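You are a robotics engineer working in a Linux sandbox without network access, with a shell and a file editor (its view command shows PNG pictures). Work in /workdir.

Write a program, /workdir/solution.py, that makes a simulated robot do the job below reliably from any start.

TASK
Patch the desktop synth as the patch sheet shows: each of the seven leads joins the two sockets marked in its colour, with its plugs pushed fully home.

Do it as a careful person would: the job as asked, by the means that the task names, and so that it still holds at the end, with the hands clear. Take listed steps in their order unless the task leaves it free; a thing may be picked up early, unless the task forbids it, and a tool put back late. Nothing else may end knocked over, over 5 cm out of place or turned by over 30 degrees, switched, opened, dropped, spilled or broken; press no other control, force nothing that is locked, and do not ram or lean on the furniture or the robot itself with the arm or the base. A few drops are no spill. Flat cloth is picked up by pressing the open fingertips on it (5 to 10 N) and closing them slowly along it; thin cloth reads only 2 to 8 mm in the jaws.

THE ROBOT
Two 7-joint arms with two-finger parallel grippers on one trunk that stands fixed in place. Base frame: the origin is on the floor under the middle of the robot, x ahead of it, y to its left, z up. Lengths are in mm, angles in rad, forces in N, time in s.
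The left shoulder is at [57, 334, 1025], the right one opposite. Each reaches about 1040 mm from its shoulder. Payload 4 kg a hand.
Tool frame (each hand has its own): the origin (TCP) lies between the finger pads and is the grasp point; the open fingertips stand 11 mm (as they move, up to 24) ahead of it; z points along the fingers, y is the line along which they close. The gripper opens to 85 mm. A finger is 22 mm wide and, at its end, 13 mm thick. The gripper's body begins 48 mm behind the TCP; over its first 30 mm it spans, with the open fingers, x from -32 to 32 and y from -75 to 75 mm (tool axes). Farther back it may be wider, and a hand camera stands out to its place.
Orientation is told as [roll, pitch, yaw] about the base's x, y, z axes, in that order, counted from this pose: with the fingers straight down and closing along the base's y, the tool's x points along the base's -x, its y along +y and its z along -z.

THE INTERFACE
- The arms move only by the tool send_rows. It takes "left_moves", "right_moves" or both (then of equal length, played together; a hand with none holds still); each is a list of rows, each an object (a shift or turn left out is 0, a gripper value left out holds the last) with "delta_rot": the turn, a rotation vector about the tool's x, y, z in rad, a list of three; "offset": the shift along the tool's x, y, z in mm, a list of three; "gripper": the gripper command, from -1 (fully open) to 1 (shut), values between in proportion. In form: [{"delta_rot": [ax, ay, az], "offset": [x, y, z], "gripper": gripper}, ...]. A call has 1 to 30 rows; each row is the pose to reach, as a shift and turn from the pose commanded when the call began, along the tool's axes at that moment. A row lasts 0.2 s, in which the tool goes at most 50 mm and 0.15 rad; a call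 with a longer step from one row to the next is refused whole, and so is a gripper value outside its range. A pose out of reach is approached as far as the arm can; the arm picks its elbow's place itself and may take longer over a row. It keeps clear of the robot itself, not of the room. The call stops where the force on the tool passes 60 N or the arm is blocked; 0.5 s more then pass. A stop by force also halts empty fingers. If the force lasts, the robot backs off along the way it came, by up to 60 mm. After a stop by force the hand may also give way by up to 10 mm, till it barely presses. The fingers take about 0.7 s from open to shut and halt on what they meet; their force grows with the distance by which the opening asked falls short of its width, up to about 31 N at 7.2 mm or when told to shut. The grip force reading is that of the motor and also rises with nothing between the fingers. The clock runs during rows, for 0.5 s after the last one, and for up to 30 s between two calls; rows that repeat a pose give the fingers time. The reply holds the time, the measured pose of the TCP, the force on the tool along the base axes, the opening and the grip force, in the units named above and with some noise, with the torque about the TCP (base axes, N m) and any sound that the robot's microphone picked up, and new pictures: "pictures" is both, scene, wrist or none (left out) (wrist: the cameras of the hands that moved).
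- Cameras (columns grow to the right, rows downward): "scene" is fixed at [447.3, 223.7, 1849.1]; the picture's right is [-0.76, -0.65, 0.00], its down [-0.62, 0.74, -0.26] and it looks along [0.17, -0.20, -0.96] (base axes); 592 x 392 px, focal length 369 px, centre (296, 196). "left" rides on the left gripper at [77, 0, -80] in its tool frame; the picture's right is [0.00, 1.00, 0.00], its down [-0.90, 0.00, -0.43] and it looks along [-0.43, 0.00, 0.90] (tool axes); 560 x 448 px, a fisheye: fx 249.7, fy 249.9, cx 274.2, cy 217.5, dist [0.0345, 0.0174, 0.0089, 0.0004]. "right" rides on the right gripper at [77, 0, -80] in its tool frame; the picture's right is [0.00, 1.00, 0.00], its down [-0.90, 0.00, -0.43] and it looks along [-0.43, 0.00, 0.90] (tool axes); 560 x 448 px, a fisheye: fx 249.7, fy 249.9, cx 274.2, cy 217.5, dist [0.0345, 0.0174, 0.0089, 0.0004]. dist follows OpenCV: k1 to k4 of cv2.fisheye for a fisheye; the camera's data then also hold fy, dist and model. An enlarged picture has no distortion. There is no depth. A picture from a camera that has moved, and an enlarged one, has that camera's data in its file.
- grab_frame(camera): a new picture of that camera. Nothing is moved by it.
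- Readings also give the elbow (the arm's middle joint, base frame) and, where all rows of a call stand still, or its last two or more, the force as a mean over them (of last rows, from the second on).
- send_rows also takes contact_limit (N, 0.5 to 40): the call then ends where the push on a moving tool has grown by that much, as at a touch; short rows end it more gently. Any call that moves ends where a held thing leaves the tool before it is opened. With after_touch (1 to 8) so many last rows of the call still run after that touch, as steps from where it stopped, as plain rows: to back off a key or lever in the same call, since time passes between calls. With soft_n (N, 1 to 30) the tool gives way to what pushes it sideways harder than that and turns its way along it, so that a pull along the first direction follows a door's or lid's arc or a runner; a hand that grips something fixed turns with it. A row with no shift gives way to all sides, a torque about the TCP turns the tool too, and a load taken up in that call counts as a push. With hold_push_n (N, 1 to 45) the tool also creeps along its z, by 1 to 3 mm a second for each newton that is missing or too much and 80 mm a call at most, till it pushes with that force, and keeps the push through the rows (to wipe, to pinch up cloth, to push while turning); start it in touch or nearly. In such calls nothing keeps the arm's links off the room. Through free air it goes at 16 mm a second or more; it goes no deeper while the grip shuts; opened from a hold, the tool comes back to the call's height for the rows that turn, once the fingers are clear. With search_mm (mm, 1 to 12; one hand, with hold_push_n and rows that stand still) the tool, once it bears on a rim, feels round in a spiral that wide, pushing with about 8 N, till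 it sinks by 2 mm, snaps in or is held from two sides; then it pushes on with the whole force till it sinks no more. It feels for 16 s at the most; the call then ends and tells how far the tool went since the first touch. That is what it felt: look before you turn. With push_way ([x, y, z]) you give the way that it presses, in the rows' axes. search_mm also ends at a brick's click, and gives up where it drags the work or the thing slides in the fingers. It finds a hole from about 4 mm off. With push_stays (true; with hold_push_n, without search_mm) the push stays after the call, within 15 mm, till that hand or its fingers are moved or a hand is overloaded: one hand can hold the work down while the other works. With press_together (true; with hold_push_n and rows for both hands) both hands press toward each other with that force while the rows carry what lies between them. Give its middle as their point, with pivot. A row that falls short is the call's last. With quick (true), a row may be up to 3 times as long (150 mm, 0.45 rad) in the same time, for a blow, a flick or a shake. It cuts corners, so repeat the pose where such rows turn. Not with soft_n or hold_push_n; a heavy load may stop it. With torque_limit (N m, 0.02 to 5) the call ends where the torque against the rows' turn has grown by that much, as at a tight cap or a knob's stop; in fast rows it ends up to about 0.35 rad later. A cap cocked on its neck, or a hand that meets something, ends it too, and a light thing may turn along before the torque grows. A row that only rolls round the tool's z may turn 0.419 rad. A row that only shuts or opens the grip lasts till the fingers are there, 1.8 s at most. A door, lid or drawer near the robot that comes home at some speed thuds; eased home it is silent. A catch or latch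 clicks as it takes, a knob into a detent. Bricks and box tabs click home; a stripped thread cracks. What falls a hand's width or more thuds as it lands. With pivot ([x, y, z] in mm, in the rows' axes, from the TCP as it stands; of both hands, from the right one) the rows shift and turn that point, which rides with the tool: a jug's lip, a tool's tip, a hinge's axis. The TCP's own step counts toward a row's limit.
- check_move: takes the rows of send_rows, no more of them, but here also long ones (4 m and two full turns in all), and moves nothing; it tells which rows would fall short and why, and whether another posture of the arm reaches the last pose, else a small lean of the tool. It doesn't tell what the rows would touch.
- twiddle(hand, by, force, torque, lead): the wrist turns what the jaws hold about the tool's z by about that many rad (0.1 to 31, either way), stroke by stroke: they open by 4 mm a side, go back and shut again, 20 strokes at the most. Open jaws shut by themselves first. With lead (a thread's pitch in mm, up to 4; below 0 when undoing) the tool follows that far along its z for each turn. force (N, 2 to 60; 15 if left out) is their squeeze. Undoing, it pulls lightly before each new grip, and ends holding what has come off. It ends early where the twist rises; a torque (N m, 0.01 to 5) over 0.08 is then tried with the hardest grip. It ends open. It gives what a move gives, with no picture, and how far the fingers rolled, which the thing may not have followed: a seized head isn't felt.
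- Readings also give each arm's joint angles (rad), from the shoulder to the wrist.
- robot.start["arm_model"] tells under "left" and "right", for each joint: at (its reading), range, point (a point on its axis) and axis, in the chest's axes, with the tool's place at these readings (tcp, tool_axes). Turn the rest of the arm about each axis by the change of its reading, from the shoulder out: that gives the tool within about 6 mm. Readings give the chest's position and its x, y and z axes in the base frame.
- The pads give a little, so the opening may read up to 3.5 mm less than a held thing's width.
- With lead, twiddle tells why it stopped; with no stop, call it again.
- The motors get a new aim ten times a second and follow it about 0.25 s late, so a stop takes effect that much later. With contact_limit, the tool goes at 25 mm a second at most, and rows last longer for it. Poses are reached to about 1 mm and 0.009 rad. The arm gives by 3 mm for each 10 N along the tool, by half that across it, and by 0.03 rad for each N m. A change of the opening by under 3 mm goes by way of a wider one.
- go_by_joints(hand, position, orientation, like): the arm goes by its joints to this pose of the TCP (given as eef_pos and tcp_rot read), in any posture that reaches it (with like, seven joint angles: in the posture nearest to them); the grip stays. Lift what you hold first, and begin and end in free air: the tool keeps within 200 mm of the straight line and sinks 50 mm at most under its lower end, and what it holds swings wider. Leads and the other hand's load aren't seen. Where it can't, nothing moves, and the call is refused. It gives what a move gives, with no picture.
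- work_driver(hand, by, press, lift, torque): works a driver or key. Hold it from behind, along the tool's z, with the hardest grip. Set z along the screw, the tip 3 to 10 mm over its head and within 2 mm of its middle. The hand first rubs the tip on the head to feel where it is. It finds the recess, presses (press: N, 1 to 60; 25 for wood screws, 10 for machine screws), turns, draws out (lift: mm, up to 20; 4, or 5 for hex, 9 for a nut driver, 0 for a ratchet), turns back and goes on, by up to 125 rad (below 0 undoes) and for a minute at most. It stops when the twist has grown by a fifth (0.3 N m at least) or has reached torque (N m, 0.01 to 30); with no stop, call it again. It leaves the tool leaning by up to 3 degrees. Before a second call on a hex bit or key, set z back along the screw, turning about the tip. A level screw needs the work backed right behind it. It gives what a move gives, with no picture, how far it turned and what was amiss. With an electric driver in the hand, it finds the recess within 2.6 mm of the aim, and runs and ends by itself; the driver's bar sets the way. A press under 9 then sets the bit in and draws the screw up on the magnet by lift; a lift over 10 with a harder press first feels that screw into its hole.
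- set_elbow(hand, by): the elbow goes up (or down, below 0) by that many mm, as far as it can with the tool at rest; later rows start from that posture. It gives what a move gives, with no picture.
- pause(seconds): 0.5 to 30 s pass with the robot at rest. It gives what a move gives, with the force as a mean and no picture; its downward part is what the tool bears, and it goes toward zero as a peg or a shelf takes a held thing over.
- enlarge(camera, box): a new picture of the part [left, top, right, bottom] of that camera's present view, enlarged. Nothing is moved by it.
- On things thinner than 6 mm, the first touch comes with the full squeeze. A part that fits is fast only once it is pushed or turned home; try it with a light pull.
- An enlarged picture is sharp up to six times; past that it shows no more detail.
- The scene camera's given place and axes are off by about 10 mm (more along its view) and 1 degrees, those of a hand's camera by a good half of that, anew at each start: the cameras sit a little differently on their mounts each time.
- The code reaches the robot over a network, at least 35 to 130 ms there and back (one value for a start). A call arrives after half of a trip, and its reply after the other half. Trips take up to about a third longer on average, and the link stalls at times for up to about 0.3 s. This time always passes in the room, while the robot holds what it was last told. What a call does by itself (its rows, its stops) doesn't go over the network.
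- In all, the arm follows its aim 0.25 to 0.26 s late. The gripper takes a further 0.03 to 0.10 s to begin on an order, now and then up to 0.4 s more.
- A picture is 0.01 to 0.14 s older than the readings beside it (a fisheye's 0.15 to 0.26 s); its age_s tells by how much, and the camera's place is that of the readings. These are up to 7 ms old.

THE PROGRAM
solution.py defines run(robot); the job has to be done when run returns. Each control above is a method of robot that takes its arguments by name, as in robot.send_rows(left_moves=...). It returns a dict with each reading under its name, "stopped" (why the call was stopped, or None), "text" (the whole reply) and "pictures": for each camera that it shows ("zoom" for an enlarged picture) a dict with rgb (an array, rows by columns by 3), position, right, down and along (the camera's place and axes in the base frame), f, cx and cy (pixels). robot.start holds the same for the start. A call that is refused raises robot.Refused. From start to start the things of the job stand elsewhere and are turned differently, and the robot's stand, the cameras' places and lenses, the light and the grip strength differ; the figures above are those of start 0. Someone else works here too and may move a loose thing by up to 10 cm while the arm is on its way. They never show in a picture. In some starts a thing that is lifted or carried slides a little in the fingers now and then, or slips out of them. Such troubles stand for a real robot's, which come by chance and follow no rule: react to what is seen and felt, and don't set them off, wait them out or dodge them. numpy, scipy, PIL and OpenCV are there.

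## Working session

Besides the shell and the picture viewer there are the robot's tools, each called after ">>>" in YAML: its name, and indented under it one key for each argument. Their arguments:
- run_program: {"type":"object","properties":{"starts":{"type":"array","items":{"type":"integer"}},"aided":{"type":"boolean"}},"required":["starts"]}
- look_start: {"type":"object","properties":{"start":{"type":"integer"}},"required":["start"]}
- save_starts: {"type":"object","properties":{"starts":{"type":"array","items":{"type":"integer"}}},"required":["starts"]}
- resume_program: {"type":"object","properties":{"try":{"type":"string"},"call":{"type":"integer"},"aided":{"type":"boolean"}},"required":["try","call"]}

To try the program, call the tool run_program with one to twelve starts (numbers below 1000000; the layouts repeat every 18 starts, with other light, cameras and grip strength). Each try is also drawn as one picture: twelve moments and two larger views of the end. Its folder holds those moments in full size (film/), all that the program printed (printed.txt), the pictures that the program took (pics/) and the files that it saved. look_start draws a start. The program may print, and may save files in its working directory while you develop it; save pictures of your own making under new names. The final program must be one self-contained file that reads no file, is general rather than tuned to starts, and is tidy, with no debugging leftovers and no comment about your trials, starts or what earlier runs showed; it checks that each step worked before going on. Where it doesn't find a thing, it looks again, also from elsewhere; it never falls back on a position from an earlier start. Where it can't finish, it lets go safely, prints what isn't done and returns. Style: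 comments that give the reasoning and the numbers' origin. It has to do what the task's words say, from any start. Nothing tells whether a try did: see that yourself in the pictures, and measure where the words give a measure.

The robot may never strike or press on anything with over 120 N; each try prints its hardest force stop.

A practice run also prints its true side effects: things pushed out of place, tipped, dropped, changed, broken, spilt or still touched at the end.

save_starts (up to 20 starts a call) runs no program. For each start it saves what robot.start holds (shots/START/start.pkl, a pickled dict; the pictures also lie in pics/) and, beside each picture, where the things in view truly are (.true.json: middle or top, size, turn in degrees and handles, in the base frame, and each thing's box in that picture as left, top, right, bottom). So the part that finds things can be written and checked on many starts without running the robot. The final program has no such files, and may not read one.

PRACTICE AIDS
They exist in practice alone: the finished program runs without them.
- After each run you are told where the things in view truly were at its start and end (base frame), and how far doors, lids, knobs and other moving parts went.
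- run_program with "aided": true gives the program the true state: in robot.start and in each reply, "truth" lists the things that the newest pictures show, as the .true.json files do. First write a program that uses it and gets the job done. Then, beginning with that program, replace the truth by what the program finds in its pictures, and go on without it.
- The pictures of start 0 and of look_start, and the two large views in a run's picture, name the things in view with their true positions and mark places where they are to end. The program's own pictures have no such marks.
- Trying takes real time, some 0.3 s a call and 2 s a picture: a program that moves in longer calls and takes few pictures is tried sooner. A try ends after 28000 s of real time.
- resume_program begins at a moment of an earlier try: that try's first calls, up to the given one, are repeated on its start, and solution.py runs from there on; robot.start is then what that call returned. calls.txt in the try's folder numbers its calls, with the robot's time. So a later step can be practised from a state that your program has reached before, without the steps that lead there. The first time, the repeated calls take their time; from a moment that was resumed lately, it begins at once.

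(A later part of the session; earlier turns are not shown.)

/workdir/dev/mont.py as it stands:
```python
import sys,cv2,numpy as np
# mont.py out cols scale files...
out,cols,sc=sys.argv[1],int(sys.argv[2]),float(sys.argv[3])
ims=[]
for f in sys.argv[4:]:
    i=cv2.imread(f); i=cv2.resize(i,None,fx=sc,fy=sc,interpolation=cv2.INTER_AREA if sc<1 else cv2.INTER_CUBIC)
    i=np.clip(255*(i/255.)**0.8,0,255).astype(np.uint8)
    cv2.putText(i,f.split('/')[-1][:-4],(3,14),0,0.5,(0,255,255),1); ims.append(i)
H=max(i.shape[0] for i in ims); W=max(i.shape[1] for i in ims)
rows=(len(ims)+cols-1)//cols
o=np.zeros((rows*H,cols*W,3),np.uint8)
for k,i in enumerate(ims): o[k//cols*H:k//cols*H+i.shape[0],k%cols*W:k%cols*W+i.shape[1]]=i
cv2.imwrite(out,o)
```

```bash
cd /workdir; awk '/LEAD white/{f=1} f' runs/025_start301/log.txt | grep -v -E "^   (grasp|cand|heading|swivel)" | cut -c1-210 | sed -n 1,130p
```

```text
LEAD white {'left': 2, 'right': 12} t 624.0
#325 send_rows t=625.4  | r [676.0, -203.5, 953.4] F[0.3, -0.3, 0.3] w84.8 q[0.31, 0.62, 0.57, 1.68, -1.32, 0.91, -1.33] e[295, -260, 1363]
#326 go_by_joints t=629.8  | r [659.6, -178.7, 1000.8] F[0.1, 0.3, 0.2] w84.8 q[0.57, 0.65, 0.68, 1.23, -0.54, 1.17, -2.58] e[278, -196, 1358]
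#327 pause t=631.0 {'seconds': 0.5}
#328 enlarge t= {'camera': 'right', 'box': [74, 15, 461, 293]}
  synth check right 0.64 12 [0.09, 0.152, 0.0, 0.0] 0.2
#329 go_by_joints t=635.4  | r [739.6, -455.9, 962.2] F[0.1, -0.3, -0.8] w84.8 q[-0.07, 1.01, 0.55, 0.54, -0.5, 1.58, -2.63] e[418, -361, 1246]
#330 pause t=636.5 {'seconds': 0.5}
#331 enlarge t= {'camera': 'right', 'box': [169, 39, 390, 251]}
#332 send_rows t=639.3  | r [739.6, -456.0, 962.2] F[0.3, -0.2, 0.1] w40.3 q[-0.07, 1.01, 0.55, 0.54, -0.5, 1.58, -2.63] e[418, -361, 1246]
#333 go_by_joints t=641.3  | r [726.3, -435.3, 885.6] F[0.3, 0.1, -0.3] w40.3 q[0.03, 1.08, 0.69, 0.68, -0.59, 1.51, -2.67] e[435, -324, 1217]
#334 pause t=642.4 {'seconds': 0.5}
#335 enlarge t= {'camera': 'right', 'box': [181, 94, 364, 265]}
  landing 36 [0.0, 0.0, 18.0] [0.0, 0.0, 18.0] 0.12
#336 send_rows t=643.8  | r [726.3, -435.1, 885.7] F[0.0, 0.1, 0.3] w36.5 q[0.03, 1.08, 0.69, 0.68, -0.59, 1.51, -2.67] e[435, -324, 1217]
#337 send_rows t=646.2  | r [728.7, -435.2, 786.6] F[-1.0, 0.7, 0.1] w36.5 q[0.05, 1.18, 0.65, 0.8, -0.62, 1.31, -2.63] e[451, -316, 1181]
#338 send_rows t=647.8 {'contact_limit': 8} | r [728.0, -435.1, 764.8] F[-0.4, 0.3, -0.5] w36.5 q[0.06, 1.2, 0.65, 0.82, -0.63, 1.26, -2.62] e[453, -313, 1172]
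#339 send_rows t=649.2  | r [728.0, -435.4, 765.3] F[-0.1, -0.4, 0.5] w14.0 q[0.06, 1.2, 0.65, 0.83, -0.63, 1.26, -2.62] e[453, -313, 1172]
#340 send_rows t=654.8 {'contact_limit': 5} | r [727.0, -433.6, 885.6] F[-1.1, -0.3, 0.0] w14.0 q[0.03, 1.08, 0.67, 0.68, -0.58, 1.5, -2.68] e[433, -326, 1216]
#341 send_rows t=658.7  | r [613.0, -470.3, 1089.3] F[0.6, -0.4, -0.7] w14.0 q[-0.18, 0.68, 0.42, 0.79, -0.43, 1.75, -1.39] e[320, -384, 1350]
#342 send_rows t=663.4  | r [582.2, -87.1, 1161.3] F[0.7, 0.8, -0.1] w14.0 q[0.36, 0.43, 0.3, 1.08, -0.62, 1.46, -1.91] e[228, -273, 1405]
#343 send_rows t=664.8  | l [480.2, 195.5, 1060.0] F[-0.2, -0.7, 0.2] w85.3 q[1.28, 0.38, 1.54, 1.77, -0.72, 1.26, -1.87] e[118, 180, 1411]
#344 go_by_joints t=668.4  | l [675.8, 118.2, 1113.0] F[-0.4, -0.4, 0.9] w85.3 q[0.38, 0.5, 0.46, 1.24, -0.81, 1.13, -1.98] e[251, 261, 1395]
#345 pause t=670.0 {'seconds': 1.0}
#346 enlarge t= {'camera': 'left', 'box': [73, 16, 236, 224]}
  hanging left [615.7, 5.6, 947.5] [0.057, -0.176, -0.983] 0.68 1.14 T[618, -7, 920]/6 T[583, -88, 1140]/60
#347 pause t=674.0 {'seconds': 0.7}
#348 enlarge t= {'camera': 'left', 'box': [110, 62, 211, 195]}
  hanging left [615.8, 0.7, 943.2] [0.061, -0.142, -0.988] 0.76 1.21 T[618, -7, 920]/6 T[583, -88, 1140]/60
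#349 send_rows t=678.0  | l [561.8, 71.6, 1040.9] F[-0.4, -0.2, 0.0] w55.6 q[0.55, 0.3, 0.39, 1.76, -0.84, 0.75, -1.89] e[168, 269, 1425]
#350 enlarge t= {'camera': 'left', 'box': [231, 121, 318, 262]}
  hanging left [614.0, -1.1, 941.7] [0.053, -0.087, -0.995] 0.95 1.28 T[618, -7, 920]/6 T[582, -88, 1140]/60
  stereo 1.9 0.49
#351 send_rows t=683.5  | l [610.9, 7.0, 949.9] F[-0.1, -0.7, -0.9] w55.6 q[0.41, 0.55, 0.12, 1.81, -1.44, 0.49, -1.3] e[260, 245, 1383]
#352 enlarge t= {'camera': 'left', 'box': [198, 108, 342, 387]}
  hanging left [615.5, -3.6, 940.6] [0.058, -0.087, -0.994] 0.92 0.96 T[618, -7, 920]/6 T[583, -88, 1140]/60
  moved [-2.1, -0.2, 0.5] bow 0.1
#353 send_rows t=694.5  | l [610.8, 6.9, 950.3] F[-0.7, 0.1, -0.4] w14.0 q[0.41, 0.54, 0.12, 1.81, -1.45, 0.49, -1.3] e[261, 245, 1384]
#354 send_rows t=703.7 {'contact_limit': 8} | l [584.7, 79.1, 1144.1] F[0.5, 0.5, -0.1] w13.5 q[0.49, 0.56, 0.37, 0.84, -0.44, 1.64, -2.08] e[259, 229, 1379] | r [591.9, -21.6, 970.0] F[0.5, -0.6, -0.8] w14.0 q
#355 send_rows t=705.1  | r [592.1, -21.6, 970.0] F[0.2, 1.1, 0.2] w84.7 q[0.52, 0.5, 0.24, 1.66, -0.83, 0.65, -1.91] e[239, -235, 1392]
#356 send_rows t=706.8  | r [574.1, -48.5, 1019.4] F[-0.5, -0.7, -0.7] w84.7 q[0.52, 0.38, 0.29, 1.67, -0.75, 0.76, -1.97] e[200, -256, 1411]
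#357 go_by_joints t=709.0  | r [675.6, -119.4, 1112.9] F[-0.9, 0.2, -0.4] w84.7 q[0.12, 0.48, 0.01, 1.23, -0.56, 1.02, -2.12] e[251, -313, 1398]
#358 pause t=710.6 {'seconds': 1.0}
#359 enlarge t= {'camera': 'right', 'box': [304, 9, 476, 225]}
  hanging right [594.2, 21.9, 954.0] [-0.029, -0.191, -0.981] 0.93 1.41 T[584, 81, 1110]/24 T[593, 19, 935]/7
#360 pause t=713.2 {'seconds': 0.7}
#361 enlarge t= {'camera': 'right', 'box': [353, 54, 457, 209]}
  hanging right [593.4, 23.3, 953.6] [-0.035, -0.109, -0.993] 1.0 1.48 T[584, 81, 1110]/24 T[593, 19, 935]/7
#362 send_rows t=716.6  | r [541.1, -49.8, 1047.8] F[-0.3, 0.8, -0.4] w56.3 q[0.28, 0.26, -0.06, 1.77, -0.6, 0.62, -2.14] e[165, -303, 1431]
#363 enlarge t= {'camera': 'right', 'box': [221, 108, 311, 270]}
  hanging right [594.1, 24.5, 953.4] [-0.041, -0.128, -0.991] 0.98 1.48 T[584, 81, 1110]/24 T[593, 19, 935]/7
  stereo 0.8 -0.58
#364 send_rows t=721.0  | r [586.8, 16.4, 965.0] F[0.4, -0.9, -0.6] w56.3 q[0.48, 0.53, 0.01, 1.57, -0.43, 0.6, -2.38] e[250, -236, 1386]
#365 enlarge t= {'camera': 'right', 'box': [171, 107, 336, 397]}
  hanging right [597.5, 27.2, 953.4] [-0.023, -0.135, -0.991] 0.91 1.19 T[584, 81, 1110]/24 T[596, 24, 934]/7
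  moved [3.2, -1.1, -0.6] bow -0.13
#366 send_rows t=725.4  | r [586.7, 16.1, 965.3] F[-0.5, -0.4, 0.2] w13.9 q[0.48, 0.53, 0.01, 1.57, -0.43, 0.6, -2.38] e[251, -236, 1386]
#367 send_rows t=727.9  | l [605.4, -47.8, 974.5] F[-0.9, -0.6, 0.1] w14.1 q[0.51, 0.57, 0.14, 1.57, -0.93, 0.62, -1.81] e[264, 225, 1377] | r [612.6, -186.1, 973.5] F[0.0, 0.2, -0.9] w13.9 q[-0.12, 0.42, -0.21
#368 send_rows t=733.9 {'contact_limit': 5} | l [732.6, -79.0, 944.6] F[0.0, -0.2, 0.4] w14.1 q[0.74, 0.83, 0.47, 1.22, -0.84, 0.55, -2.44] e[294, 122, 1306] | r [718.1, -216.3, 945.2] F[0.3, -1.2, -0.4] w13.9 
#369 enlarge t= {'camera': 'left', 'box': [172, 2, 372, 341]}
  rings [[-0.163, -0.039], [-0.198, -0.078], [-0.062, 0.249], [-0.403, -0.26], [-0.461, -0.276]] [0.967, 0.817, 0.872, 0.869, 0.0]
  in hand left [17.8, -0.0, 36.5] 40 -> [([14.6, -10.9, 0.6], 0.5), ([0.6, -3.9, -0.2], 0.86), ([0.6, -3.9, -0.2], 0.86), ([-0.027, 1.112, 0.587], 0.51), ([8.6, -2.6, -0.2], 0.46)] 2 T[742, -86, 913]/0 T[730, -
#370 send_rows t=739.3 {'contact_limit': 8} | l [730.7, -82.4, 870.9] F[-1.0, 1.3, 0.4] w14.1 q[0.68, 0.91, 0.32, 1.3, -0.94, 0.37, -2.27] e[324, 124, 1280]
#371 send_rows t=740.3  | l [730.0, -79.5, 868.7] F[0.7, -0.5, 1.1] w14.1 q[0.68, 0.91, 0.32, 1.3, -0.94, 0.37, -2.28] e[321, 124, 1282]
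#372 send_rows t=742.3 {'contact_limit': 7} | l [730.8, -80.0, 854.2] F[-2.5, -0.3, 4.6] w14.1 q[0.66, 0.93, 0.29, 1.3, -0.95, 0.35, -2.25] e[331, 126, 1272]
   sunk [-0.0, -0.5, 19.7] [-2.5, -0.3, 4.6]
  entered 0 0 [-0.0, -0.5, 19.7] [-2.5, -0.3, 4.6] -0.9
#373 send_rows t=743.4  | l [730.5, -79.9, 853.3] F[-2.3, -0.6, 6.3] w14.1 q[0.66, 0.93, 0.28, 1.31, -0.96, 0.33, -2.24] e[330, 126, 1274]
   step [730.5, -79.9, 853.3] [-2.3, -0.6, 6.3] T[740, -87, 822]/1 T[730, -204, 916]/2
#374 send_rows t=744.4  | l [730.1, -79.8, 850.3] F[1.1, -1.4, 7.4] w14.1 q[0.65, 0.93, 0.27, 1.31, -0.97, 0.32, -2.23] e[332, 128, 1273]
   step [730.1, -79.8, 850.3] [1.1, -1.4, 7.4] T[740, -87, 819]/1 T[730, -204, 916]/2
#375 send_rows t=745.4  | l [730.6, -79.9, 847.2] F[-1.0, -0.4, 9.7] w14.1 q[0.66, 0.94, 0.27, 1.31, -0.97, 0.32, -2.23] e[331, 125, 1271]
   step [730.6, -79.9, 847.2] [-1.0, -0.4, 9.7] T[740, -87, 815]/1 T[730, -204, 916]/2
#376 send_rows t=746.5  | l [730.6, -80.2, 846.1] F[-2.0, 0.3, 11.6] w14.1 q[0.65, 0.94, 0.27, 1.31, -0.97, 0.31, -2.23] e[337, 127, 1270]
   step [730.6, -80.2, 846.1] [-2.0, 0.3, 11.6] T[740, -87, 814]/0 T[730, -204, 916]/2
#377 send_rows t=747.5  | l [730.4, -80.1, 845.4] F[-1.2, 0.6, 15.2] w14.1 q[0.65, 0.94, 0.25, 1.32, -0.98, 0.29, -2.21] e[336, 128, 1272]
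   step [730.4, -80.1, 845.4] [-1.2, 0.6, 15.2] T[740, -87, 814]/0 T[730, -204, 916]/2
#378 send_rows t=748.5  | l [731.0, -80.6, 842.2] F[0.2, 0.0, 16.1] w14.1 q[0.64, 0.95, 0.24, 1.32, -0.98, 0.29, -2.2] e[334, 128, 1271]
   step [731.0, -80.6, 842.2] [0.2, 0.0, 16.1] T[741, -88, 811]/0 T[730, -204, 916]/2
#379 send_rows t=750.8  | l [730.8, -80.8, 838.7] F[-0.6, 0.1, 15.9] w14.1 q[0.64, 0.95, 0.23, 1.32, -0.99, 0.27, -2.19] e[338, 131, 1267]
   step [730.8, -80.8, 838.7] [-0.6, 0.1, 15.9] T[741, -88, 807]/1 T[730, -204, 916]/2
#380 send_rows t=751.8  | l [730.8, -81.0, 836.8] F[-0.4, 0.7, 17.8] w14.1 q[0.64, 0.95, 0.23, 1.32, -0.99, 0.27, -2.19] e[341, 129, 1264]
   step [730.8, -81.0, 836.8] [-0.4, 0.7, 17.8] T[741, -88, 805]/1 T[730, -204, 916]/2
#381 send_rows t=754.0  | l [730.7, -80.6, 835.1] F[-0.6, -1.5, 19.5] w14.1 q[0.63, 0.95, 0.21, 1.32, -1.0, 0.26, -2.17] e[337, 132, 1268] heard: snap
   step [730.7, -80.6, 835.1] [-0.6, -1.5, 19.5] T[741, -88, 804]/1 T[730, -204, 916]/2
#382 send_rows t=756.2  | l [730.7, -80.9, 834.5] F[-2.7, 2.2, 20.7] w14.1 q[0.63, 0.96, 0.22, 1.32, -1.0, 0.25, -2.18] e[339, 131, 1267]
   step [730.7, -80.9, 834.5] [-2.7, 2.2, 20.7] T[741, -88, 803]/1 T[730, -204, 916]/2
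#383 send_rows t=758.5  | l [730.4, -80.7, 834.4] F[-1.2, 0.1, 23.9] w14.1 q[0.62, 0.95, 0.18, 1.33, -1.01, 0.23, -2.15] e[341, 136, 1267]
   step [730.4, -80.7, 834.4] [-1.2, 0.1, 23.9] T[741, -88, 803]/1 T[730, -204, 916]/2
  pushed left white 0.3 [-1.2, 0.1, 23.9] snap True pitch 40 heading -37
#384 send_rows t=759.7  | l [730.4, -80.7, 834.4] F[1.7, -2.4, 17.3] w14.1 q[0.62, 0.95, 0.19, 1.33, -1.01, 0.23, -2.15] e[341, 137, 1267]
#385 send_rows t=761.6  | l [731.0, -80.2, 836.1] F[0.6, -0.4, 2.8] w23.0 q[0.64, 0.95, 0.22, 1.33, -1.0, 0.25, -2.18] e[338, 131, 1269]
#386 send_rows t=763.1 {'contact_limit': 7} | l [724.4, -76.0, 836.9] F[1.0, -1.4, 3.7] w23.7 q[0.63, 0.94, 0.22, 1.35, -1.0, 0.27, -2.18] e[336, 132, 1273] stopped in row 2 (left hand): the force on the tool c
#387 send_rows t=769.6 {'contact_limit': 5} | l [658.0, -28.2, 954.5] F[-0.2, 0.9, 0.4] w23.7 q[0.72, 0.61, 0.34, 1.61, -0.93, 0.34, -2.23] e[244, 174, 1368]
#388 go_by_joints t=773.3  | l [479.7, 195.2, 1060.1] F[-0.4, 1.0, -0.2] w23.7 q[1.27, 0.32, 1.46, 1.77, -0.66, 1.2, -1.93] e[109, 201, 1422]
#389 send_rows t=775.8 {'contact_limit': 5} | r [694.6, -176.8, 944.0] F[0.6, -0.2, -0.6] w13.9 q[-0.06, 0.62, -0.15, 1.57, -0.7, 0.54, -1.88] e[302, -348, 1366]
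#390 enlarge t= {'camera': 'right', 'box': [156, 0, 363, 363]}
  rings [[0.341, 0.445], [0.231, 0.466], [0.111, 0.453], [0.15, 0.37], [0.134, 0.37], [0.063, 0.367]] [0.8, 0.972, 0.882, 0.889, 0.0]
  in hand right [14.3, -0.0, 37.0] 38 -> [([11.1, 4.3, -0.4], 0.47), ([0.4, -6.7, -2.3], 0.43), ([1.4, -7.9, 0.2], 0.69), ([1.2, -5.7, 0.3], 0.67), ([-0.2, 10.0, 0.0], 0.48)] 2 T[741, -88, 803]/1 T[707, -165, 9
INJECT 2 right
TROUBLE white injected: hold given up t 775.8
#391 pause t=779.3 {'seconds': 0.8}
#392 send_rows t=782.0 {'contact_limit': 5} | r [712.9, -217.3, 941.6] F[-0.5, -0.8, 0.1] w13.9 q[-0.13, 0.66, -0.15, 1.5, -0.7, 0.61, -1.83] e[313, -370, 1357]
#393 send_rows t=783.2  | l [480.1, 195.2, 1060.1] F[0.4, -0.7, 0.7] w27.6 q[1.26, 0.32, 1.46, 1.77, -0.66, 1.2, -1.93] e[109, 201, 1422]
#394 go_by_joints t=786.6  | l [664.8, -18.9, 973.3] F[-0.5, 0.0, 0.9] w27.6 q[0.69, 0.62, 0.41, 1.49, -0.85, 0.56, -2.22] e[255, 174, 1369]
#395 send_rows t=792.1 {'contact_limit': 5} | l [713.8, -63.6, 871.7] F[0.3, 0.5, -0.1] w27.6 q[0.63, 0.87, 0.3, 1.33, -0.96, 0.45, -2.15] e[326, 142, 1295]
#396 enlarge t= {'camera': 'left', 'box': [232, 122, 312, 290]}
  standing white 0.73 [-1.0, -1.0, 5.0] [([-0.132, -0.257, 0.809], 0.99), ([-0.2, -0.2, 4.8], 0.84)] T[741, -88, 803]/0 T[725, -205, 912]/2
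#397 send_rows t=794.9 {'contact_limit': 12} | l [732.4, -80.2, 840.0] F[-3.2, 0.1, 7.0] w27.6 q[0.63, 0.97, 0.29, 1.24, -0.97, 0.43, -2.16] e[344, 130, 1260]
#398 send_rows t=795.8 {'contact_limit': 12} | l [734.1, -80.9, 838.4] F[-4.4, 0.6, 9.3] w27.6 q[0.64, 0.98, 0.31, 1.23, -0.96, 0.44, -2.18] e[341, 124, 1258]
#399 send_rows t=797.0  | l [734.4, -81.7, 837.5] F[-2.8, -0.9, 7.0] w14.1 q[0.64, 0.98, 0.31, 1.23, -0.96, 0.45, -2.19] e[343, 125, 1257]
#400 send_rows t=801.8 {'contact_limit': 40} | l [733.4, -81.8, 889.8] F[-0.4, -0.8, -0.5] w14.1 q[0.68, 0.92, 0.41, 1.19, -0.89, 0.57, -2.3] e[326, 124, 1277] heard: pop
#401 send_rows t=804.7 {'contact_limit': 5} | l [734.7, -80.3, 948.0] F[-0.3, -0.1, -1.1] w14.1 q[0.7, 0.86, 0.47, 1.13, -0.83, 0.69, -2.39] e[309, 130, 1297]
#402 send_rows t=811.8 {'contact_limit': 5} | l [609.1, -78.8, 1043.6] F[-0.1, -1.9, -0.9] w14.1 q[0.67, 0.56, 0.33, 1.34, -0.79, 0.85, -2.06] e[239, 194, 1382] | r [610.9, -220.8, 1044.3] F[0.0, -0.3, -0.2] w1
#403 send_rows t=821.2 {'contact_limit': 8} | l [588.5, 73.9, 1147.3] F[0.1, -0.1, -0.1] w14.1 q[0.51, 0.62, 0.43, 0.72, -0.46, 1.74, -2.1] e[278, 214, 1365] | r [594.1, -21.6, 971.0] F[-0.4, -1.0, 0.2] w13.9 q
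#404 send_rows t=822.7  | r [593.9, -21.8, 970.7] F[-0.4, -0.5, -0.6] w85.2 q[0.24, 0.5, -0.15, 1.65, -0.54, 0.54, -2.12] e[254, -286, 1394]
#405 send_rows t=824.3  | r [576.0, -50.0, 1020.0] F[0.2, 0.6, 0.1] w85.2 q[0.21, 0.39, -0.13, 1.66, -0.53, 0.67, -2.13] e[215, -301, 1417]
#406 go_by_joints t=827.0  | r [675.5, -118.9, 1203.8] F[-0.2, -0.2, -0.3] w85.2 q[0.07, 0.49, -0.09, 0.92, -0.43, 1.27, -2.32] e[255, -323, 1395]
#407 pause t=828.7 {'seconds': 1.0}
#408 enlarge t= {'camera': 'right', 'box': [292, 0, 497, 239]}
#409 go_by_joints t=833.2  | r [649.1, -137.0, 1128.9] F[-0.2, -0.2, 0.1] w85.2 q[-0.02, 0.41, -0.16, 1.28, -0.47, 1.02, -2.16] e[223, -343, 1410]
#410 pause t=834.9 {'seconds': 1.0}
#411 enlarge t= {'camera': 'right', 'box': [272, 1, 470, 248]}
  hanging right [599.9, 22.1, 956.0] [-0.161, -0.063, -0.985] 0.66 1.13 T[587, 80, 1111]/22 T[597, 24, 933]/21
#412 pause t=837.5 {'seconds': 0.7}
#413 enlarge t= {'camera': 'right', 'box': [341, 73, 424, 212]}
  hanging right [600.5, 26.7, 952.2] [-0.178, -0.094, -0.979] 0.76 1.19 T[587, 80, 1111]/22 T[597, 24, 933]/21
#414 send_rows t=840.2  | r [546.5, -46.0, 1043.3] F[0.5, -0.3, 0.5] w56.2 q[0.17, 0.29, -0.22, 1.76, -0.52, 0.58, -2.21] e[175, -314, 1430]
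#415 enlarge t= {'camera': 'right', 'box': [217, 107, 312, 273]}
  hanging right [600.1, 19.0, 950.0] [-0.077, 0.355, -0.932] 0.97 1.47 T[587, 80, 1111]/22 T[597, 24, 933]/21
```

```bash
cd /workdir; cat dev/win.sh; awk '/INJECT 3/{f=1} f' runs/025_start301/log.txt | grep -v -E "^   (grasp|cand|heading|swivel|step)" | sed -E 's/ q\[[^]]*\] e\[[^]]*\]//g; s/stopped in row ([0-9]+) \((left|right) hand\).*/STOP\1/' | cut -c1-190 | sed -n 1,110p
```

```text
#!/bin/bash
# win.sh RUN 'start regex' nlines [width]
awk -v p="$2" -v n="$3" '$0 ~ p {f=1} f{print; if(++k>=n*1.6)exit}' runs/$1/log.txt | sed -E 's/ q\[[^]]*\] e\[[^]]*\]//g; s/np.float64//g; s/send_rows/rows/; s/go_by_joints/joints/; s/stops so far[^|]*N//; s/stops so far: [0-9]*//; s/stopped in row ([0-9]*) \((l|r)[a-z]* hand\): the force on the tool changed.*/STOP\1\2/; s/\{.contact_limit.: ([0-9]*)\}/L\1/; s/ t=([0-9]*)\.[0-9]//; s/([0-9][0-9])\.[0-9]/\1/g; s/\), \(\[.*\)\] T/)..] T/' | grep -v -E "enlarge|pause|   grasp|   step|rings" | head -$3 | cut -c1-${4:-170}
INJECT 3 right
#549 send_rows t=1101.8 {'contact_limit': 8} | r [747.2, -295.8, 872.0] F[0.1, -0.7, -0.4] w13.9
#550 send_rows t=1102.6  | r [740.3, -298.0, 873.0] F[-0.3, -0.1, 0.1] w13.9
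#551 send_rows t=1103.4  | r [741.6, -298.0, 873.2] F[-0.1, 0.5, 0.6] w13.9
#552 send_rows t=1105.5 {'contact_limit': 7} | r [741.3, -298.8, 865.5] F[-0.7, -0.5, 1.3] w13.9 STOP7
   sunk [-5.3, -6.3, 27.9] [-0.7, -0.5, 1.3]
#553 send_rows t=1107.1 {'contact_limit': 7} | r [742.7, -297.6, 865.6] F[0.2, 0.2, 0.2] w13.9 STOP5
   sunk [-3.6, -4.9, 28.1] [0.2, 0.2, 0.2]
  entered -8 0 [-3.6, -4.9, 28.1] [0.2, 0.2, 0.2] -0.6
#554 send_rows t=1107.9  | r [741.0, -297.9, 872.0] F[-0.6, 0.2, 0.9] w13.9
#555 send_rows t=1109.2  | r [752.0, -288.4, 872.4] F[-0.4, 0.0, -0.9] w13.9
#556 send_rows t=1110.0  | r [752.6, -287.0, 872.6] F[0.0, -0.3, -0.7] w13.9
#557 send_rows t=1112.0 {'contact_limit': 7} | r [753.0, -287.5, 865.6] F[-0.2, -0.7, 1.2] w13.9 STOP7
   sunk [6.5, 5.0, 28.0] [-0.2, -0.7, 1.2]
#558 send_rows t=1113.6 {'contact_limit': 7} | r [753.1, -287.5, 865.4] F[-0.3, -0.7, 0.9] w13.9 STOP5
   sunk [6.7, 5.2, 27.9] [-0.3, -0.7, 0.9]
  entered 8 0 [6.7, 5.2, 27.9] [-0.3, -0.7, 0.9] -0.6
#559 send_rows t=1114.4  | r [752.5, -287.8, 871.8] F[-0.1, 0.4, -0.5] w13.9
#560 send_rows t=1118.1 {'contact_limit': 5} | r [745.7, -292.6, 947.2] F[-0.1, -0.2, -0.3] w13.9
#561 enlarge t= {'camera': 'right', 'box': [102, 0, 502, 258]}
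  synth check right 0.45 6 [0.291, 0.507, 0.0, 0.0] 0.6
TROUBLE purple the purple plug did not go into its socket t 1118.1
#562 pause t=1119.9 {'seconds': 0.8}
#563 send_rows t=1120.9 {'contact_limit': 5} | r [745.9, -292.7, 947.6] F[0.9, -0.5, -0.4] w13.9
#564 enlarge t= {'camera': 'right', 'box': [157, 0, 360, 350]}
  rings [[0.919, 0.653], [0.827, 0.494], [0.781, 0.378], [0.724, 0.521], [0.658, 0.438]] [0.999, 0.0]
  in hand right [16.6, 0.1, 41.1] 38 -> [([-0.312, -1.3, 0.044], 0.82), ([-0.29, -1.376, 0.041], 0.82), ([-0.288, -1.383, 0.041], 0.82), ([-0.279, -1.408, 0.039], 0.82), ([2.8, 0.6, 0.2], 0.
#565 send_rows t=1125.8 {'contact_limit': 8} | r [746.6, -292.7, 874.0] F[-0.3, -0.4, 0.0] w13.9
#566 send_rows t=1127.9 {'contact_limit': 7} | r [747.5, -292.9, 865.2] F[-0.4, -0.3, 0.2] w13.9 STOP7
   sunk [0.9, -0.4, 28.1] [-0.4, -0.3, 0.2]
#567 send_rows t=1129.4 {'contact_limit': 7} | r [747.8, -293.2, 865.2] F[-1.8, 0.0, 1.2] w13.9 STOP4
   sunk [1.1, -0.5, 28.1] [-1.8, 0.0, 1.2]
  entered 0 0 [1.1, -0.5, 28.1] [-1.8, 0.0, 1.2] -0.6
#568 send_rows t=1130.2  | r [746.3, -294.9, 871.4] F[-0.1, -0.3, -0.6] w13.9
#569 send_rows t=1131.0  | r [745.5, -295.0, 872.8] F[0.2, 0.1, -1.0] w13.9
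#570 send_rows t=1131.8  | r [743.5, -295.9, 871.5] F[-0.6, 0.1, -0.6] w13.9
#571 send_rows t=1133.7 {'contact_limit': 7} | r [743.6, -294.9, 865.1] F[0.1, 0.6, 1.1] w13.9 STOP6
   sunk [-3.0, -2.2, 28.1] [0.1, 0.6, 1.1]
#572 send_rows t=1135.1 {'contact_limit': 7} | r [743.4, -295.3, 865.1] F[0.8, -0.1, 1.1] w13.9 STOP4
   sunk [-3.1, -2.7, 28.1] [0.8, -0.1, 1.1]
  entered -3.5 0 [-3.1, -2.7, 28.1] [0.8, -0.1, 1.1] -0.6
#573 send_rows t=1135.9  | r [745.4, -294.9, 870.8] F[-0.5, 0.4, 0.0] w13.9
#574 send_rows t=1136.8  | r [748.0, -290.6, 871.5] F[0.0, -1.0, 0.5] w13.9
#575 send_rows t=1137.7  | r [749.4, -290.7, 872.0] F[-0.9, -0.6, -1.2] w13.9
#576 send_rows t=1139.8 {'contact_limit': 7} | r [749.9, -290.7, 864.7] F[0.2, 1.6, 0.8] w13.9 STOP8
   sunk [3.2, 1.7, 27.6] [0.2, 1.6, 0.8]
#577 send_rows t=1141.5 {'contact_limit': 7} | r [750.9, -289.9, 864.4] F[0.2, 0.7, 0.4] w13.9 STOP5
   sunk [4.2, 2.5, 27.3] [0.2, 0.7, 0.4]
  entered 3.5 0 [4.2, 2.5, 27.3] [0.2, 0.7, 0.4] -0.6
#578 send_rows t=1142.3  | r [749.4, -290.2, 871.3] F[0.5, -0.6, -0.8] w13.9
#579 send_rows t=1143.3  | r [750.1, -296.7, 872.9] F[0.1, -0.3, -0.1] w13.9
#580 send_rows t=1144.1  | r [748.6, -294.3, 872.8] F[0.0, -0.2, -0.4] w13.9
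#581 send_rows t=1146.2 {'contact_limit': 7} | r [748.0, -293.9, 864.5] F[0.3, -0.2, 1.3] w13.9 STOP7
   sunk [1.7, -1.5, 27.5] [0.3, -0.2, 1.3]
#582 send_rows t=1147.7 {'contact_limit': 7} | r [748.0, -294.0, 864.4] F[0.8, 0.7, 0.2] w13.9 STOP4
   sunk [1.7, -1.6, 27.4] [0.8, 0.7, 0.2]
  entered 0 -3 [1.7, -1.6, 27.4] [0.8, 0.7, 0.2] -0.6
#583 send_rows t=1148.5  | r [749.6, -294.9, 871.9] F[-0.3, -0.8, -0.7] w13.9
#584 send_rows t=1149.4  | r [745.3, -291.3, 871.9] F[-0.3, -0.2, -0.5] w13.9
#585 send_rows t=1151.5 {'contact_limit': 7} | r [745.4, -291.2, 863.8] F[-0.2, 0.6, 0.7] w13.9 STOP7
   sunk [-1.5, 1.5, 26.7] [-0.2, 0.6, 0.7]
#586 send_rows t=1153.0 {'contact_limit': 7} | r [745.4, -290.9, 863.5] F[0.3, -0.1, 1.2] w13.9 STOP4
   sunk [-1.5, 1.8, 26.4] [0.3, -0.1, 1.2]
  entered 0 3 [-1.5, 1.8, 26.4] [0.3, -0.1, 1.2] -0.6
#587 send_rows t=1154.0  | r [744.1, -290.6, 871.5] F[-0.2, -0.3, -0.4] w13.9
#588 send_rows t=1154.8  | r [742.1, -298.9, 872.9] F[0.2, -0.5, 0.0] w13.9
#589 send_rows t=1155.7  | r [742.6, -297.4, 871.6] F[-0.6, 0.8, 1.7] w13.9
#590 send_rows t=1157.9 {'contact_limit': 7} | r [742.7, -296.8, 863.8] F[-0.1, 0.2, 1.1] w13.9 STOP8
   sunk [-3.4, -4.2, 26.8] [-0.1, 0.2, 1.1]
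#591 send_rows t=1159.4 {'contact_limit': 7} | r [742.0, -297.1, 863.7] F[0.1, 0.0, 0.9] w13.9 STOP4
   sunk [-4.2, -4.7, 26.7] [0.1, 0.0, 0.9]
  entered -7 0 [-4.2, -4.7, 26.7] [0.1, 0.0, 0.9] -0.6
#592 send_rows t=1160.4  | r [742.9, -296.5, 871.5] F[-0.3, 0.0, -0.6] w13.9
#593 send_rows t=1161.4  | r [751.0, -289.9, 872.6] F[0.0, 0.1, 0.1] w13.9
#594 send_rows t=1162.2  | r [752.6, -287.4, 872.1] F[-0.1, -0.9, 0.1] w13.9
#595 send_rows t=1164.5 {'contact_limit': 7} | r [751.8, -286.7, 863.5] F[0.4, -0.4, 0.5] w13.9 STOP8
   sunk [4.8, 5.8, 26.3] [0.4, -0.4, 0.5]
#596 send_rows t=1165.9 {'contact_limit': 7} | r [752.8, -286.8, 862.9] F[0.3, -0.2, 0.1] w13.9 STOP4
   sunk [5.8, 5.7, 25.7] [0.3, -0.2, 0.1]
  entered 7 0 [5.8, 5.7, 25.7] [0.3, -0.2, 0.1] -0.6
#597 send_rows t=1167.0  | r [751.9, -288.6, 872.1] F[-0.5, -0.8, -0.6] w13.9
#598 send_rows t=1167.9  | r [747.4, -297.7, 871.2] F[0.1, -0.7, 0.3] w13.9
#599 send_rows t=1170.0 {'contact_limit': 7} | r [747.0, -297.4, 862.6] F[1.0, 0.4, 1.3] w13.9 STOP7
   sunk [0.4, -4.5, 25.6] [1.0, 0.4, 1.3]
#600 send_rows t=1171.5 {'contact_limit': 7} | r [747.1, -297.2, 862.3] F[-0.5, 0.4, -0.3] w13.9 STOP4
   sunk [0.5, -4.3, 25.3] [-0.5, 0.4, -0.3]
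  entered -3.5 -3 [0.5, -4.3, 25.3] [-0.5, 0.4, -0.3] -0.6
#601 send_rows t=1172.5  | r [745.8, -296.8, 872.9] F[-0.8, -0.2, -1.3] w13.9
#602 send_rows t=1173.3  | r [742.5, -294.2, 871.6] F[0.2, 0.7, -0.2] w13.9
#603 send_rows t=1175.7 {'contact_limit': 7} | r [743.5, -294.2, 862.1] F[0.5, 0.0, 0.5] w13.9 STOP8
   sunk [-3.0, -1.6, 25.1] [0.5, 0.0, 0.5]
#604 send_rows t=1177.1 {'contact_limit': 7} | r [743.5, -294.0, 861.7] F[0.3, 0.3, 0.2] w13.9 STOP4
   sunk [-2.9, -1.5, 24.7] [0.3, 0.3, 0.2]
  entered -3.5 3 [-2.9, -1.5, 24.7] [0.3, 0.3, 0.2] -0.6
#605 send_rows t=1178.1  | r [742.3, -293.7, 872.2] F[0.3, 0.3, 0.4] w13.9
#606 send_rows t=1179.1  | r [751.9, -292.8, 871.0] F[0.5, 0.6, -1.4] w13.9
#607 send_rows t=1181.4 {'contact_limit': 7} | r [753.0, -292.9, 861.8] F[-0.4, -0.3, -0.5] w13.9 STOP7
   sunk [6.3, -0.3, 24.7] [-0.4, -0.3, -0.5]
#608 send_rows t=1183.2 {'contact_limit': 7} | r [752.7, -293.0, 861.8] F[-1.1, -0.2, 1.8] w13.9 STOP4
   sunk [6.0, -0.4, 24.7] [-1.1, -0.2, 1.8]
  entered 3.5 -3 [6.0, -0.4, 24.7] [-1.1, -0.2, 1.8] -0.6
#609 send_rows t=1184.2  | r [751.0, -292.4, 871.4] F[1.1, 1.3, -0.4] w13.9
#610 send_rows t=1185.2  | r [747.5, -288.0, 873.2] F[0.4, -0.3, 0.4] w13.9
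#611 send_rows t=1187.5 {'contact_limit': 7} | r [747.0, -288.9, 861.4] F[-0.5, -1.1, 0.6] w13.9 STOP8
   sunk [0.4, 3.7, 24.3] [-0.5, -1.1, 0.6]
#612 send_rows t=1188.9 {'contact_limit': 7} | r [746.4, -289.5, 861.1] F[0.2, 0.3, -0.1] w13.9 STOP3
   sunk [-0.2, 3.1, 24.1] [0.2, 0.3, -0.1]
  entered 3.5 3 [-0.2, 3.1, 24.1] [0.2, 0.3, -0.1] -0.6
#613 send_rows t=1189.9  | r [747.7, -287.6, 872.0] F[0.4, -0.7, -0.9] w13.9
#614 send_rows t=1191.0  | r [738.9, -300.4, 871.9] F[-0.9, 0.8, 0.3] w13.9
```

```bash
cd /workdir; cat dev/pc.py; python dev/pc.py runs/025_start301 1085 1230; grep -E "in hand|rings" runs/025_start301/log.txt | tail -12 | cut -c1-330
```

```text
# pictures of a final-build run between two times: call, time, file, camera TCP
import sys,glob,re,json,os
sys.path.insert(0,'/workdir/dev'); import numpy as np
d,a,b=sys.argv[1],float(sys.argv[2]),float(sys.argv[3])
L=[l.split() for l in open(d+'/calls.txt') if re.search('enlarge|grab_frame',l)]
F=[f for f in sorted(glob.glob(d+'/pics/*.png'),key=lambda f:int(f.split('/')[-1].split('_')[0])) if '/000_' not in f]
for l,f in zip(L,F):
    if a<=float(l[1])<=b:
        j=json.load(open(f[:-4]+'.json')); print('#'+l[0],l[1],f.split('/')[-1],np.round(j['position']).astype(int).tolist())
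#548 1097.5 603_zoom.png [667, -366, 962]
#561 1118.2 617_zoom.png [667, -369, 963]
#564 1121.0 620_zoom.png [667, -369, 964]
#620 1200.4 677_zoom.png [667, -369, 966]
#626 1215.9 683_zoom.png [605, -115, 908]
  rings [[0.341, 0.445], [0.231, 0.466], [0.111, 0.453], [0.15, 0.37], [0.134, 0.37], [0.063, 0.367]] [0.8, 0.972, 0.882, 0.889, 0.0]
  in hand right [14.3, -0.0, 37.0] 38 -> [([11.1, 4.3, -0.4], 0.47), ([0.4, -6.7, -2.3], 0.43), ([1.4, -7.9, 0.2], 0.69), ([1.2, -5.7, 0.3], 0.67), ([-0.2, 10.0, 0.0], 0.48)] 2 T[741, -88, 803]/1 T[707, -165, 914]/2
  rings [[-3.2, 1.3]] [0.478, 0.333, -0.184, -0.01, 0.0]
  in hand left [19.4, 0.0, 37.7] 38 -> [([15.8, 8.4, 0.5], 0.44), ([1.3, -3.3, -0.3], 0.87), ([1.3, -3.3, -0.3], 0.87), ([2.1, -3.1, -0.3], 0.86), ([1.7, -0.1, -0.3], 0.84)] 1 T[742, -90, 912]/3 T[727, -204, 913]/1
  rings [[-1.7, 1.5], [-1.0, 1.5], [-0.274, 1.48], [-1.9, 0.6], [-1.129, 0.541], [-0.381, 0.499]] [0.049, 0.26, 0.166, 0.09, 0.0]
  in hand right [17.8, 0.0, 38.9] 36 -> [([0.6, 5.8, 0.4], 0.62), ([-2.0, 1.0, 0.5], 0.69), ([-1.9, 0.2, 0.4], 0.5), ([2.5, -5.2, 0.7], 0.62), ([2.0, -2.9, 0.0], 0.46)] 1 T[736, -86, 803]/0 T[702, -170, 912]/1
  rings [[0.55, 0.522], [0.336, 1.095], [0.308, 0.523], [0.311, 0.606], [0.277, 0.339], [0.231, 0.387], [0.226, 0.45]] [1.0, 0.853, 0.336, 0.0]
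  in hand left [18.3, -0.0, 39.4] 38 -> [([0.291, -0.012, -0.366], 0.55), ([0.303, -0.099, -0.351], 0.62), ([0.318, -0.069, -0.375], 0.55), ([0.336, -0.15, -0.371], 0.55), ([1.7, 3.8, -0.2], 0.6)] 1 
  rings [[0.634, 0.413], [0.552, 0.364], [0.46, 0.341], [0.484, 0.333], [0.405, 0.333]] [1.0, 0.0]
  in hand right [17.0, 0.0, 39.4] 38 -> [([1.5, -3.0, 0.1], 0.84), ([-1.5, 1.8, 0.0], 0.87), ([1.6, -3.1, 0.1], 0.84), ([1.6, -3.2, 0.0], 0.84), ([1.6, -3.2, 0.0], 0.84)] 0 
  rings [[0.919, 0.653], [0.827, 0.494], [0.781, 0.378], [0.724, 0.521], [0.658, 0.438]] [0.999, 0.0]
  in hand right [16.6, 0.1, 41.1] 38 -> [([-0.312, -1.3, 0.044], 0.82), ([-0.29, -1.376, 0.041], 0.82), ([-0.288, -1.383, 0.041], 0.82), ([-0.279, -1.408, 0.039], 0.82), ([2.8, 0.6, 0.2], 0.76)] 2 
```

```bash
cd /workdir; awk '/^#614 /{f=1} f' runs/025_start301/log.txt | grep -v -E "^   (grasp|cand|heading|swivel|step)" | sed -E 's/ q\[[^]]*\] e\[[^]]*\]//g; s/stopped in row ([0-9]+) \((left|right) hand\).*/STOP\1/; s/send_rows//' | cut -c1-170 | sed -n 1,75p
```

```text
#614  t=1191.0  | r [738.9, -300.4, 871.9] F[-0.9, 0.8, 0.3] w13.9
#615  t=1191.8  | r [739.6, -299.7, 871.0] F[0.0, 0.3, -0.8] w13.9
#616  t=1194.1 {'contact_limit': 7} | r [740.7, -299.4, 860.5] F[0.4, -0.6, 0.5] w13.9 STOP7
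   sunk [-5.8, -6.8, 23.5] [0.4, -0.6, 0.5]
#617  t=1195.5 {'contact_limit': 7} | r [740.4, -300.7, 860.4] F[-0.1, 0.4, 1.0] w13.9 STOP3
   sunk [-6.2, -8.1, 23.4] [-0.1, 0.4, 1.0]
  entered -10 0 [-6.2, -8.1, 23.4] [-0.1, 0.4, 1.0] -0.6
#618  t=1196.6  | r [740.6, -300.6, 870.6] F[0.2, 0.7, -0.4] w13.9
#619  t=1200.3 {'contact_limit': 5} | r [745.8, -292.4, 949.7] F[0.0, 0.6, -0.6] w13.9
#620 enlarge t= {'camera': 'right', 'box': [103, 0, 501, 257]}
  synth check right 0.45 6 [0.865, 0.241, 0.0, -0.0] 0.9
TROUBLE purple the purple plug did not go into its socket t 1200.3
#621 pause t=1202.2 {'seconds': 0.8}
#622  t=1206.2 {'contact_limit': 5} | r [678.1, -335.3, 946.5] F[-0.3, 0.0, 0.5] w13.9
#623  t=1207.3  | l [479.8, 196.4, 1060.2] F[0.4, -0.1, 0.4] w28.2
#624 go_by_joints t=1210.2  | l [647.3, -153.7, 989.4] F[0.4, 0.1, 1.3] w28.2
#625  t=1215.8 {'contact_limit': 5} | l [679.0, -190.1, 873.6] F[-0.7, -0.2, 1.4] w28.2
#626 enlarge t= {'camera': 'left', 'box': [235, 138, 317, 300]}
  standing purple 1.0 [-0.137, -0.176, 1.049] [([-0.24, -0.172, 0.365], 0.99), ([-0.24, -0.172, 0.366], 0.99)] 
#627  t=1218.4 {'contact_limit': 12} | l [697.8, -203.1, 841.5] F[-1.6, -0.2, 3.9] w28.2
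#628  t=1219.3 {'contact_limit': 12} | l [697.2, -204.1, 838.9] F[-1.1, -0.1, 4.4] w28.2
#629  t=1220.3  | l [697.4, -204.2, 837.0] F[-1.0, 0.4, 4.4] w13.8
#630  t=1225.4 {'contact_limit': 40} | l [689.9, -200.2, 839.1] F[0.2, -0.5, -0.4] w13.8 stops so far: 1 STOP20
#631  t=1227.0  | l [690.0, -199.7, 840.0] F[-0.2, 0.5, -0.1] w23.6 stops so far: 1
TROUBLE purple the purple plug does not come out of its socket t 1227.0
#632 pause t=1228.4 {'seconds': 0.8} stops so far: 1
#633  t=1230.9 {'contact_limit': 7} | l [680.3, -188.8, 879.0] F[-1.0, 0.4, 0.2] w23.6 stops so far: 1
#634  t=1235.9 {'contact_limit': 5} | l [651.7, -160.0, 982.0] F[-0.6, 0.3, -0.4] w23.6 stops so far: 1
#635  t=1236.8 {'contact_limit': 5} | r [677.1, -335.5, 946.5] F[0.3, 0.5, 0.6] w13.9 stops so far: 1
#636  t=1237.9  | l [651.8, -160.0, 981.9] F[-0.4, 0.9, -0.4] w27.8 stops so far: 1
#637 go_by_joints t=1240.5  | l [629.9, -136.9, 973.2] F[0.3, -0.2, 0.1] w27.8 stops so far: 1
#638  t=1246.0 {'contact_limit': 5} | l [676.6, -180.2, 874.0] F[-2.2, 1.2, 2.1] w27.8 stops so far: 1
#639 enlarge t= {'camera': 'left', 'box': [228, 123, 306, 288]}
  standing purple 0.99 [-1.0, -1.0, -2.5] [([-1.7, -1.3, 0.7], 0.59), ([-1.7, -1.4, -3.8], 0.52)] 
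#640  t=1248.1 {'contact_limit': 12} | l [679.9, -184.0, 871.3] F[-2.8, 2.5, 4.9] w27.8 stops so far: 1 STOP2
TROUBLE purple STOP2
#641 pause t=1249.5 {'seconds': 0.8} stops so far: 1
#642  t=1251.8 {'contact_limit': 7} | l [663.7, -169.0, 900.5] F[0.1, 0.9, 0.2] w27.8 stops so far: 1
#643  t=1257.0 {'contact_limit': 5} | l [620.2, -125.9, 997.3] F[0.6, -0.4, -0.7] w27.8 stops so far: 1
#644  t=1257.9 {'contact_limit': 5} | r [678.5, -336.3, 946.4] F[0.3, -0.3, -0.7] w13.9 stops so far: 1
#645  t=1258.9  | l [620.4, -125.9, 997.1] F[1.0, 0.0, 0.3] w27.8 stops so far: 1
#646 go_by_joints t=1261.2  | l [646.6, -154.2, 988.5] F[0.8, 0.5, -0.1] w27.8 stops so far: 1
#647  t=1266.8 {'contact_limit': 5} | l [681.3, -188.2, 876.0] F[0.4, -0.8, 0.4] w27.8 stops so far: 1
#648 enlarge t= {'camera': 'left', 'box': [230, 136, 312, 297]}
  standing purple 0.99 [-1.0, 0.0, -4.0] [([-1.0, -0.9, 5.7], 0.44), ([-1.1, -0.8, -3.7], 0.53)] 
#649  t=1269.6 {'contact_limit': 12} | l [696.5, -204.5, 839.3] F[-1.5, 0.2, 2.9] w27.8 stops so far: 1
#650  t=1270.9  | l [695.9, -205.7, 838.9] F[-1.7, -2.7, 0.5] w13.8 stops so far: 1
#651  t=1276.0 {'contact_limit': 40} | l [689.1, -200.5, 839.7] F[-0.7, -2.6, 0.4] w13.8 stops so far: 2 STOP20
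#652  t=1277.0  | l [688.6, -199.1, 839.6] F[-0.7, 1.3, -0.3] w24.2 stops so far: 2
TROUBLE purple the purple plug does not come out of its socket t 1277.0
#653 pause t=1278.5 {'seconds': 0.8} stops so far: 2
#654  t=1280.8 {'contact_limit': 7} | l [679.0, -189.2, 879.5] F[0.4, 0.3, -0.5] w24.2 stops so far: 2
#655  t=1285.8 {'contact_limit': 5} | l [647.6, -160.2, 982.5] F[0.5, 0.3, -0.7] w24.2 stops so far: 2
#656  t=1286.8 {'contact_limit': 5} | r [677.1, -335.6, 947.5] F[-0.7, 0.1, 0.1] w13.9 stops so far: 2
#657  t=1288.2  | l [647.4, -160.2, 981.7] F[1.1, -0.4, -0.3] w28.3 stops so far: 2
#658 go_by_joints t=1290.8  | l [630.0, -136.7, 973.4] F[0.8, 0.1, -0.8] w28.3 stops so far: 2
#659  t=1296.3 {'contact_limit': 5} | l [675.0, -182.8, 871.2] F[-0.9, 0.9, 2.2] w28.3 stops so far: 2
#660 enlarge t= {'camera': 'left', 'box': [233, 125, 312, 292]}
  standing purple 0.32 [-1.0, -1.0, -2.5] [([-0.3, -0.3, 2.0], 0.24), ([-2.1, -2.2, -2.1], 0.61)] 
#661  t=1299.6 {'contact_limit': 12} | l [694.5, -202.3, 834.0] F[-2.4, -1.9, 2.4] w27.8 stops so far: 2
#662  t=1300.6  | l [693.4, -204.2, 833.5] F[-2.4, -1.3, 1.9] w13.5 stops so far: 2
#663  t=1305.7 {'contact_limit': 40} | l [685.6, -198.8, 834.3] F[0.5, -1.7, 0.8] w13.5 stops so far: 3 STOP20
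#664  t=1306.7  | l [685.4, -197.7, 834.9] F[0.5, -0.7, 0.8] w24.0 stops so far: 3
TROUBLE purple the purple plug does not come out of its socket t 1306.7
#665 pause t=1308.1 {'seconds': 0.8} stops so far: 3
#666  t=1310.4 {'contact_limit': 7} | l [671.6, -183.4, 872.2] F[-0.2, -0.3, 0.9] w24.0 stops so far: 3
#667  t=1315.5 {'contact_limit': 5} | l [633.6, -142.7, 966.4] F[0.8, 1.0, -0.4] w24.0 stops so far: 3
#668  t=1316.4 {'contact_limit': 5} | r [677.2, -335.5, 946.2] F[0.5, 0.2, -0.6] w13.9 stops so far: 3
#669  t=1317.4  | l [633.9, -142.7, 965.9] F[0.3, -0.2, -0.3] w28.2 stops so far: 3
#670 go_by_joints t=1319.3  | l [647.1, -153.4, 988.5] F[0.3, 0.7, 0.3] w28.2 stops so far: 3
#671  t=1324.9 {'contact_limit': 5} | l [679.4, -188.7, 875.4] F[-0.4, 0.9, -0.2] w28.2 stops so far: 3
#672 enlarge t= {'camera': 'left', 'box': [234, 138, 315, 298]}
  standing purple -0.15 [-1.0, -1.0, 25.0] [([-0.1, -0.0, -3.7], 0.4), ([-1.1, -0.8, 21.2], 0.36)] 
#673  t=1328.6 {'contact_limit': 12} | l [699.1, -205.9, 838.4] F[0.1, -0.4, 0.5] w28.2 stops so far: 3
#674  t=1329.5 {'contact_limit': 12} | l [696.1, -202.8, 835.7] F[-0.1, -0.6, -0.4] w28.2 stops so far: 3
```

```bash
cd /workdir; python dev/mont.py v/a.png 3 1.0 runs/025_start301/pics/603_zoom.png runs/025_start301/pics/620_zoom.png runs/025_start301/pics/677_zoom.png; diff dev/old024/p8_job.py dev/p8_job.py | head -220 | cut -c1-170 | grep -E "^<" | head -80
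```

```text
< # Places (ahead, aside) at which the pin is tried. The funnel takes a pin that is 3 mm off. What is least
< # sure is the pin's distance from the camera, and the closing pads tend to nudge the plug ahead.
< TOUCHES = ((-1, 0), (-4, 0), (2.5, 0), (-7, 0), (5.5, 0), (-1, 3), (-1, -3), (-10, 0), (8.5, 0))
<         """The plug may have slid between the pads. Along its axis that shows clearly; toward the camera
<         only a large slide does, and its pitch is left as it was seen from two sides."""
<         old = self.held[h]
<         frame = np.array([old.way, np.cross([0, 1, 0], old.way), [0, 1, 0]])
<         scores = pattern_scores(view, colour, (old.point(MIDDLE) + slides @ frame) @ R.T + p,
<                                 np.tile(R @ old.way, (len(slides), 1)))
<         slid = old.moved(np.eye(3), slides[np.argmax(scores - np.sum((slides / [40, 20, 1]) ** 2, 1))] @ frame)
<         fits = []
<         for start, spread in ((old, 0.15), (slid, 1.5)):
<             def prior(at, way):
<                 slide = frame @ ((at - p) @ R - start.at * [1, 0, 1])
<                 return np.r_[slide / [3, spread, 1], (way @ R - old.way) / 0.005]
<             fit = fit_plug(view, start.moved(R, p), prior, lambda points: behind_fingers(view.at, (p, R), points))
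<             fits.append(fit.moved(R.T, -R.T @ p))
<         log('  in hand', h, P3(old.at), round(self.pitch(h)), '->', [(P3(frame @ (k.at - old.at)), round(float(k.score), 2)) for k in fits], truth(self, colour))
<         fit = fits[int(fits[1].score > fits[0].score + 0.2 and np.linalg.norm(fits[1].at - old.at) > 3)]
<         if fit.score > 0.5:
<             self.held[h] = Plug(fit.at, old.way, old.score)
<     def sink(self, h, distance, step, limit):
<         down = self.poses[h][1].T @ -UP
<         rows = [{"offset": (k * down).tolist()} for k in np.linspace(0, distance, int(abs(distance) / step) + 2)[1:]]
<         return self.note(self.robot.send_rows(**{h + "_moves": rows}, contact_limit=limit))
< 
<     def touch_places(self, depths):
<         """A pin that came down on the funnel's rim sank a little deeper: the hole is next to that place."""
<         yield from TOUCHES
<         deepest = max(depths, key=depths.get)
<         if depths[deepest] > np.median(list(depths.values())) + 1:
<             yield from map(tuple, deepest + 2.7 * np.array([[-1, 0], [0, -1], [0, 1], [1, 0]]))
<         """Find the hole by light touches."""
<         depths = {}
<         for ahead, aside in self.touch_places(depths):
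<             self.sink(h, ENTRY_DEPTH - self.depth(h, aim), 2.5, 7)
<             log('  entered', ahead, aside, P3(self.plug_in_hand(h).at - aim), P3(self.force(h)))
<             depths[ahead, aside] = self.depth(h, aim)
<             if depths[ahead, aside] > 7 and self.has_barrel(h):
<         step, height = np.clip(YIELD * self.force(h), -2, 2) * [1, 1, 0] - down * UP, self.poses[h][0][2]
<         snaps = self.heard["snap"]
<         self.measure_in_hand(h, colour, view)
<         if self.enter(h, aim, heading):
<         if k not in self.seated:
<             self.held[h].score = 0.0
```

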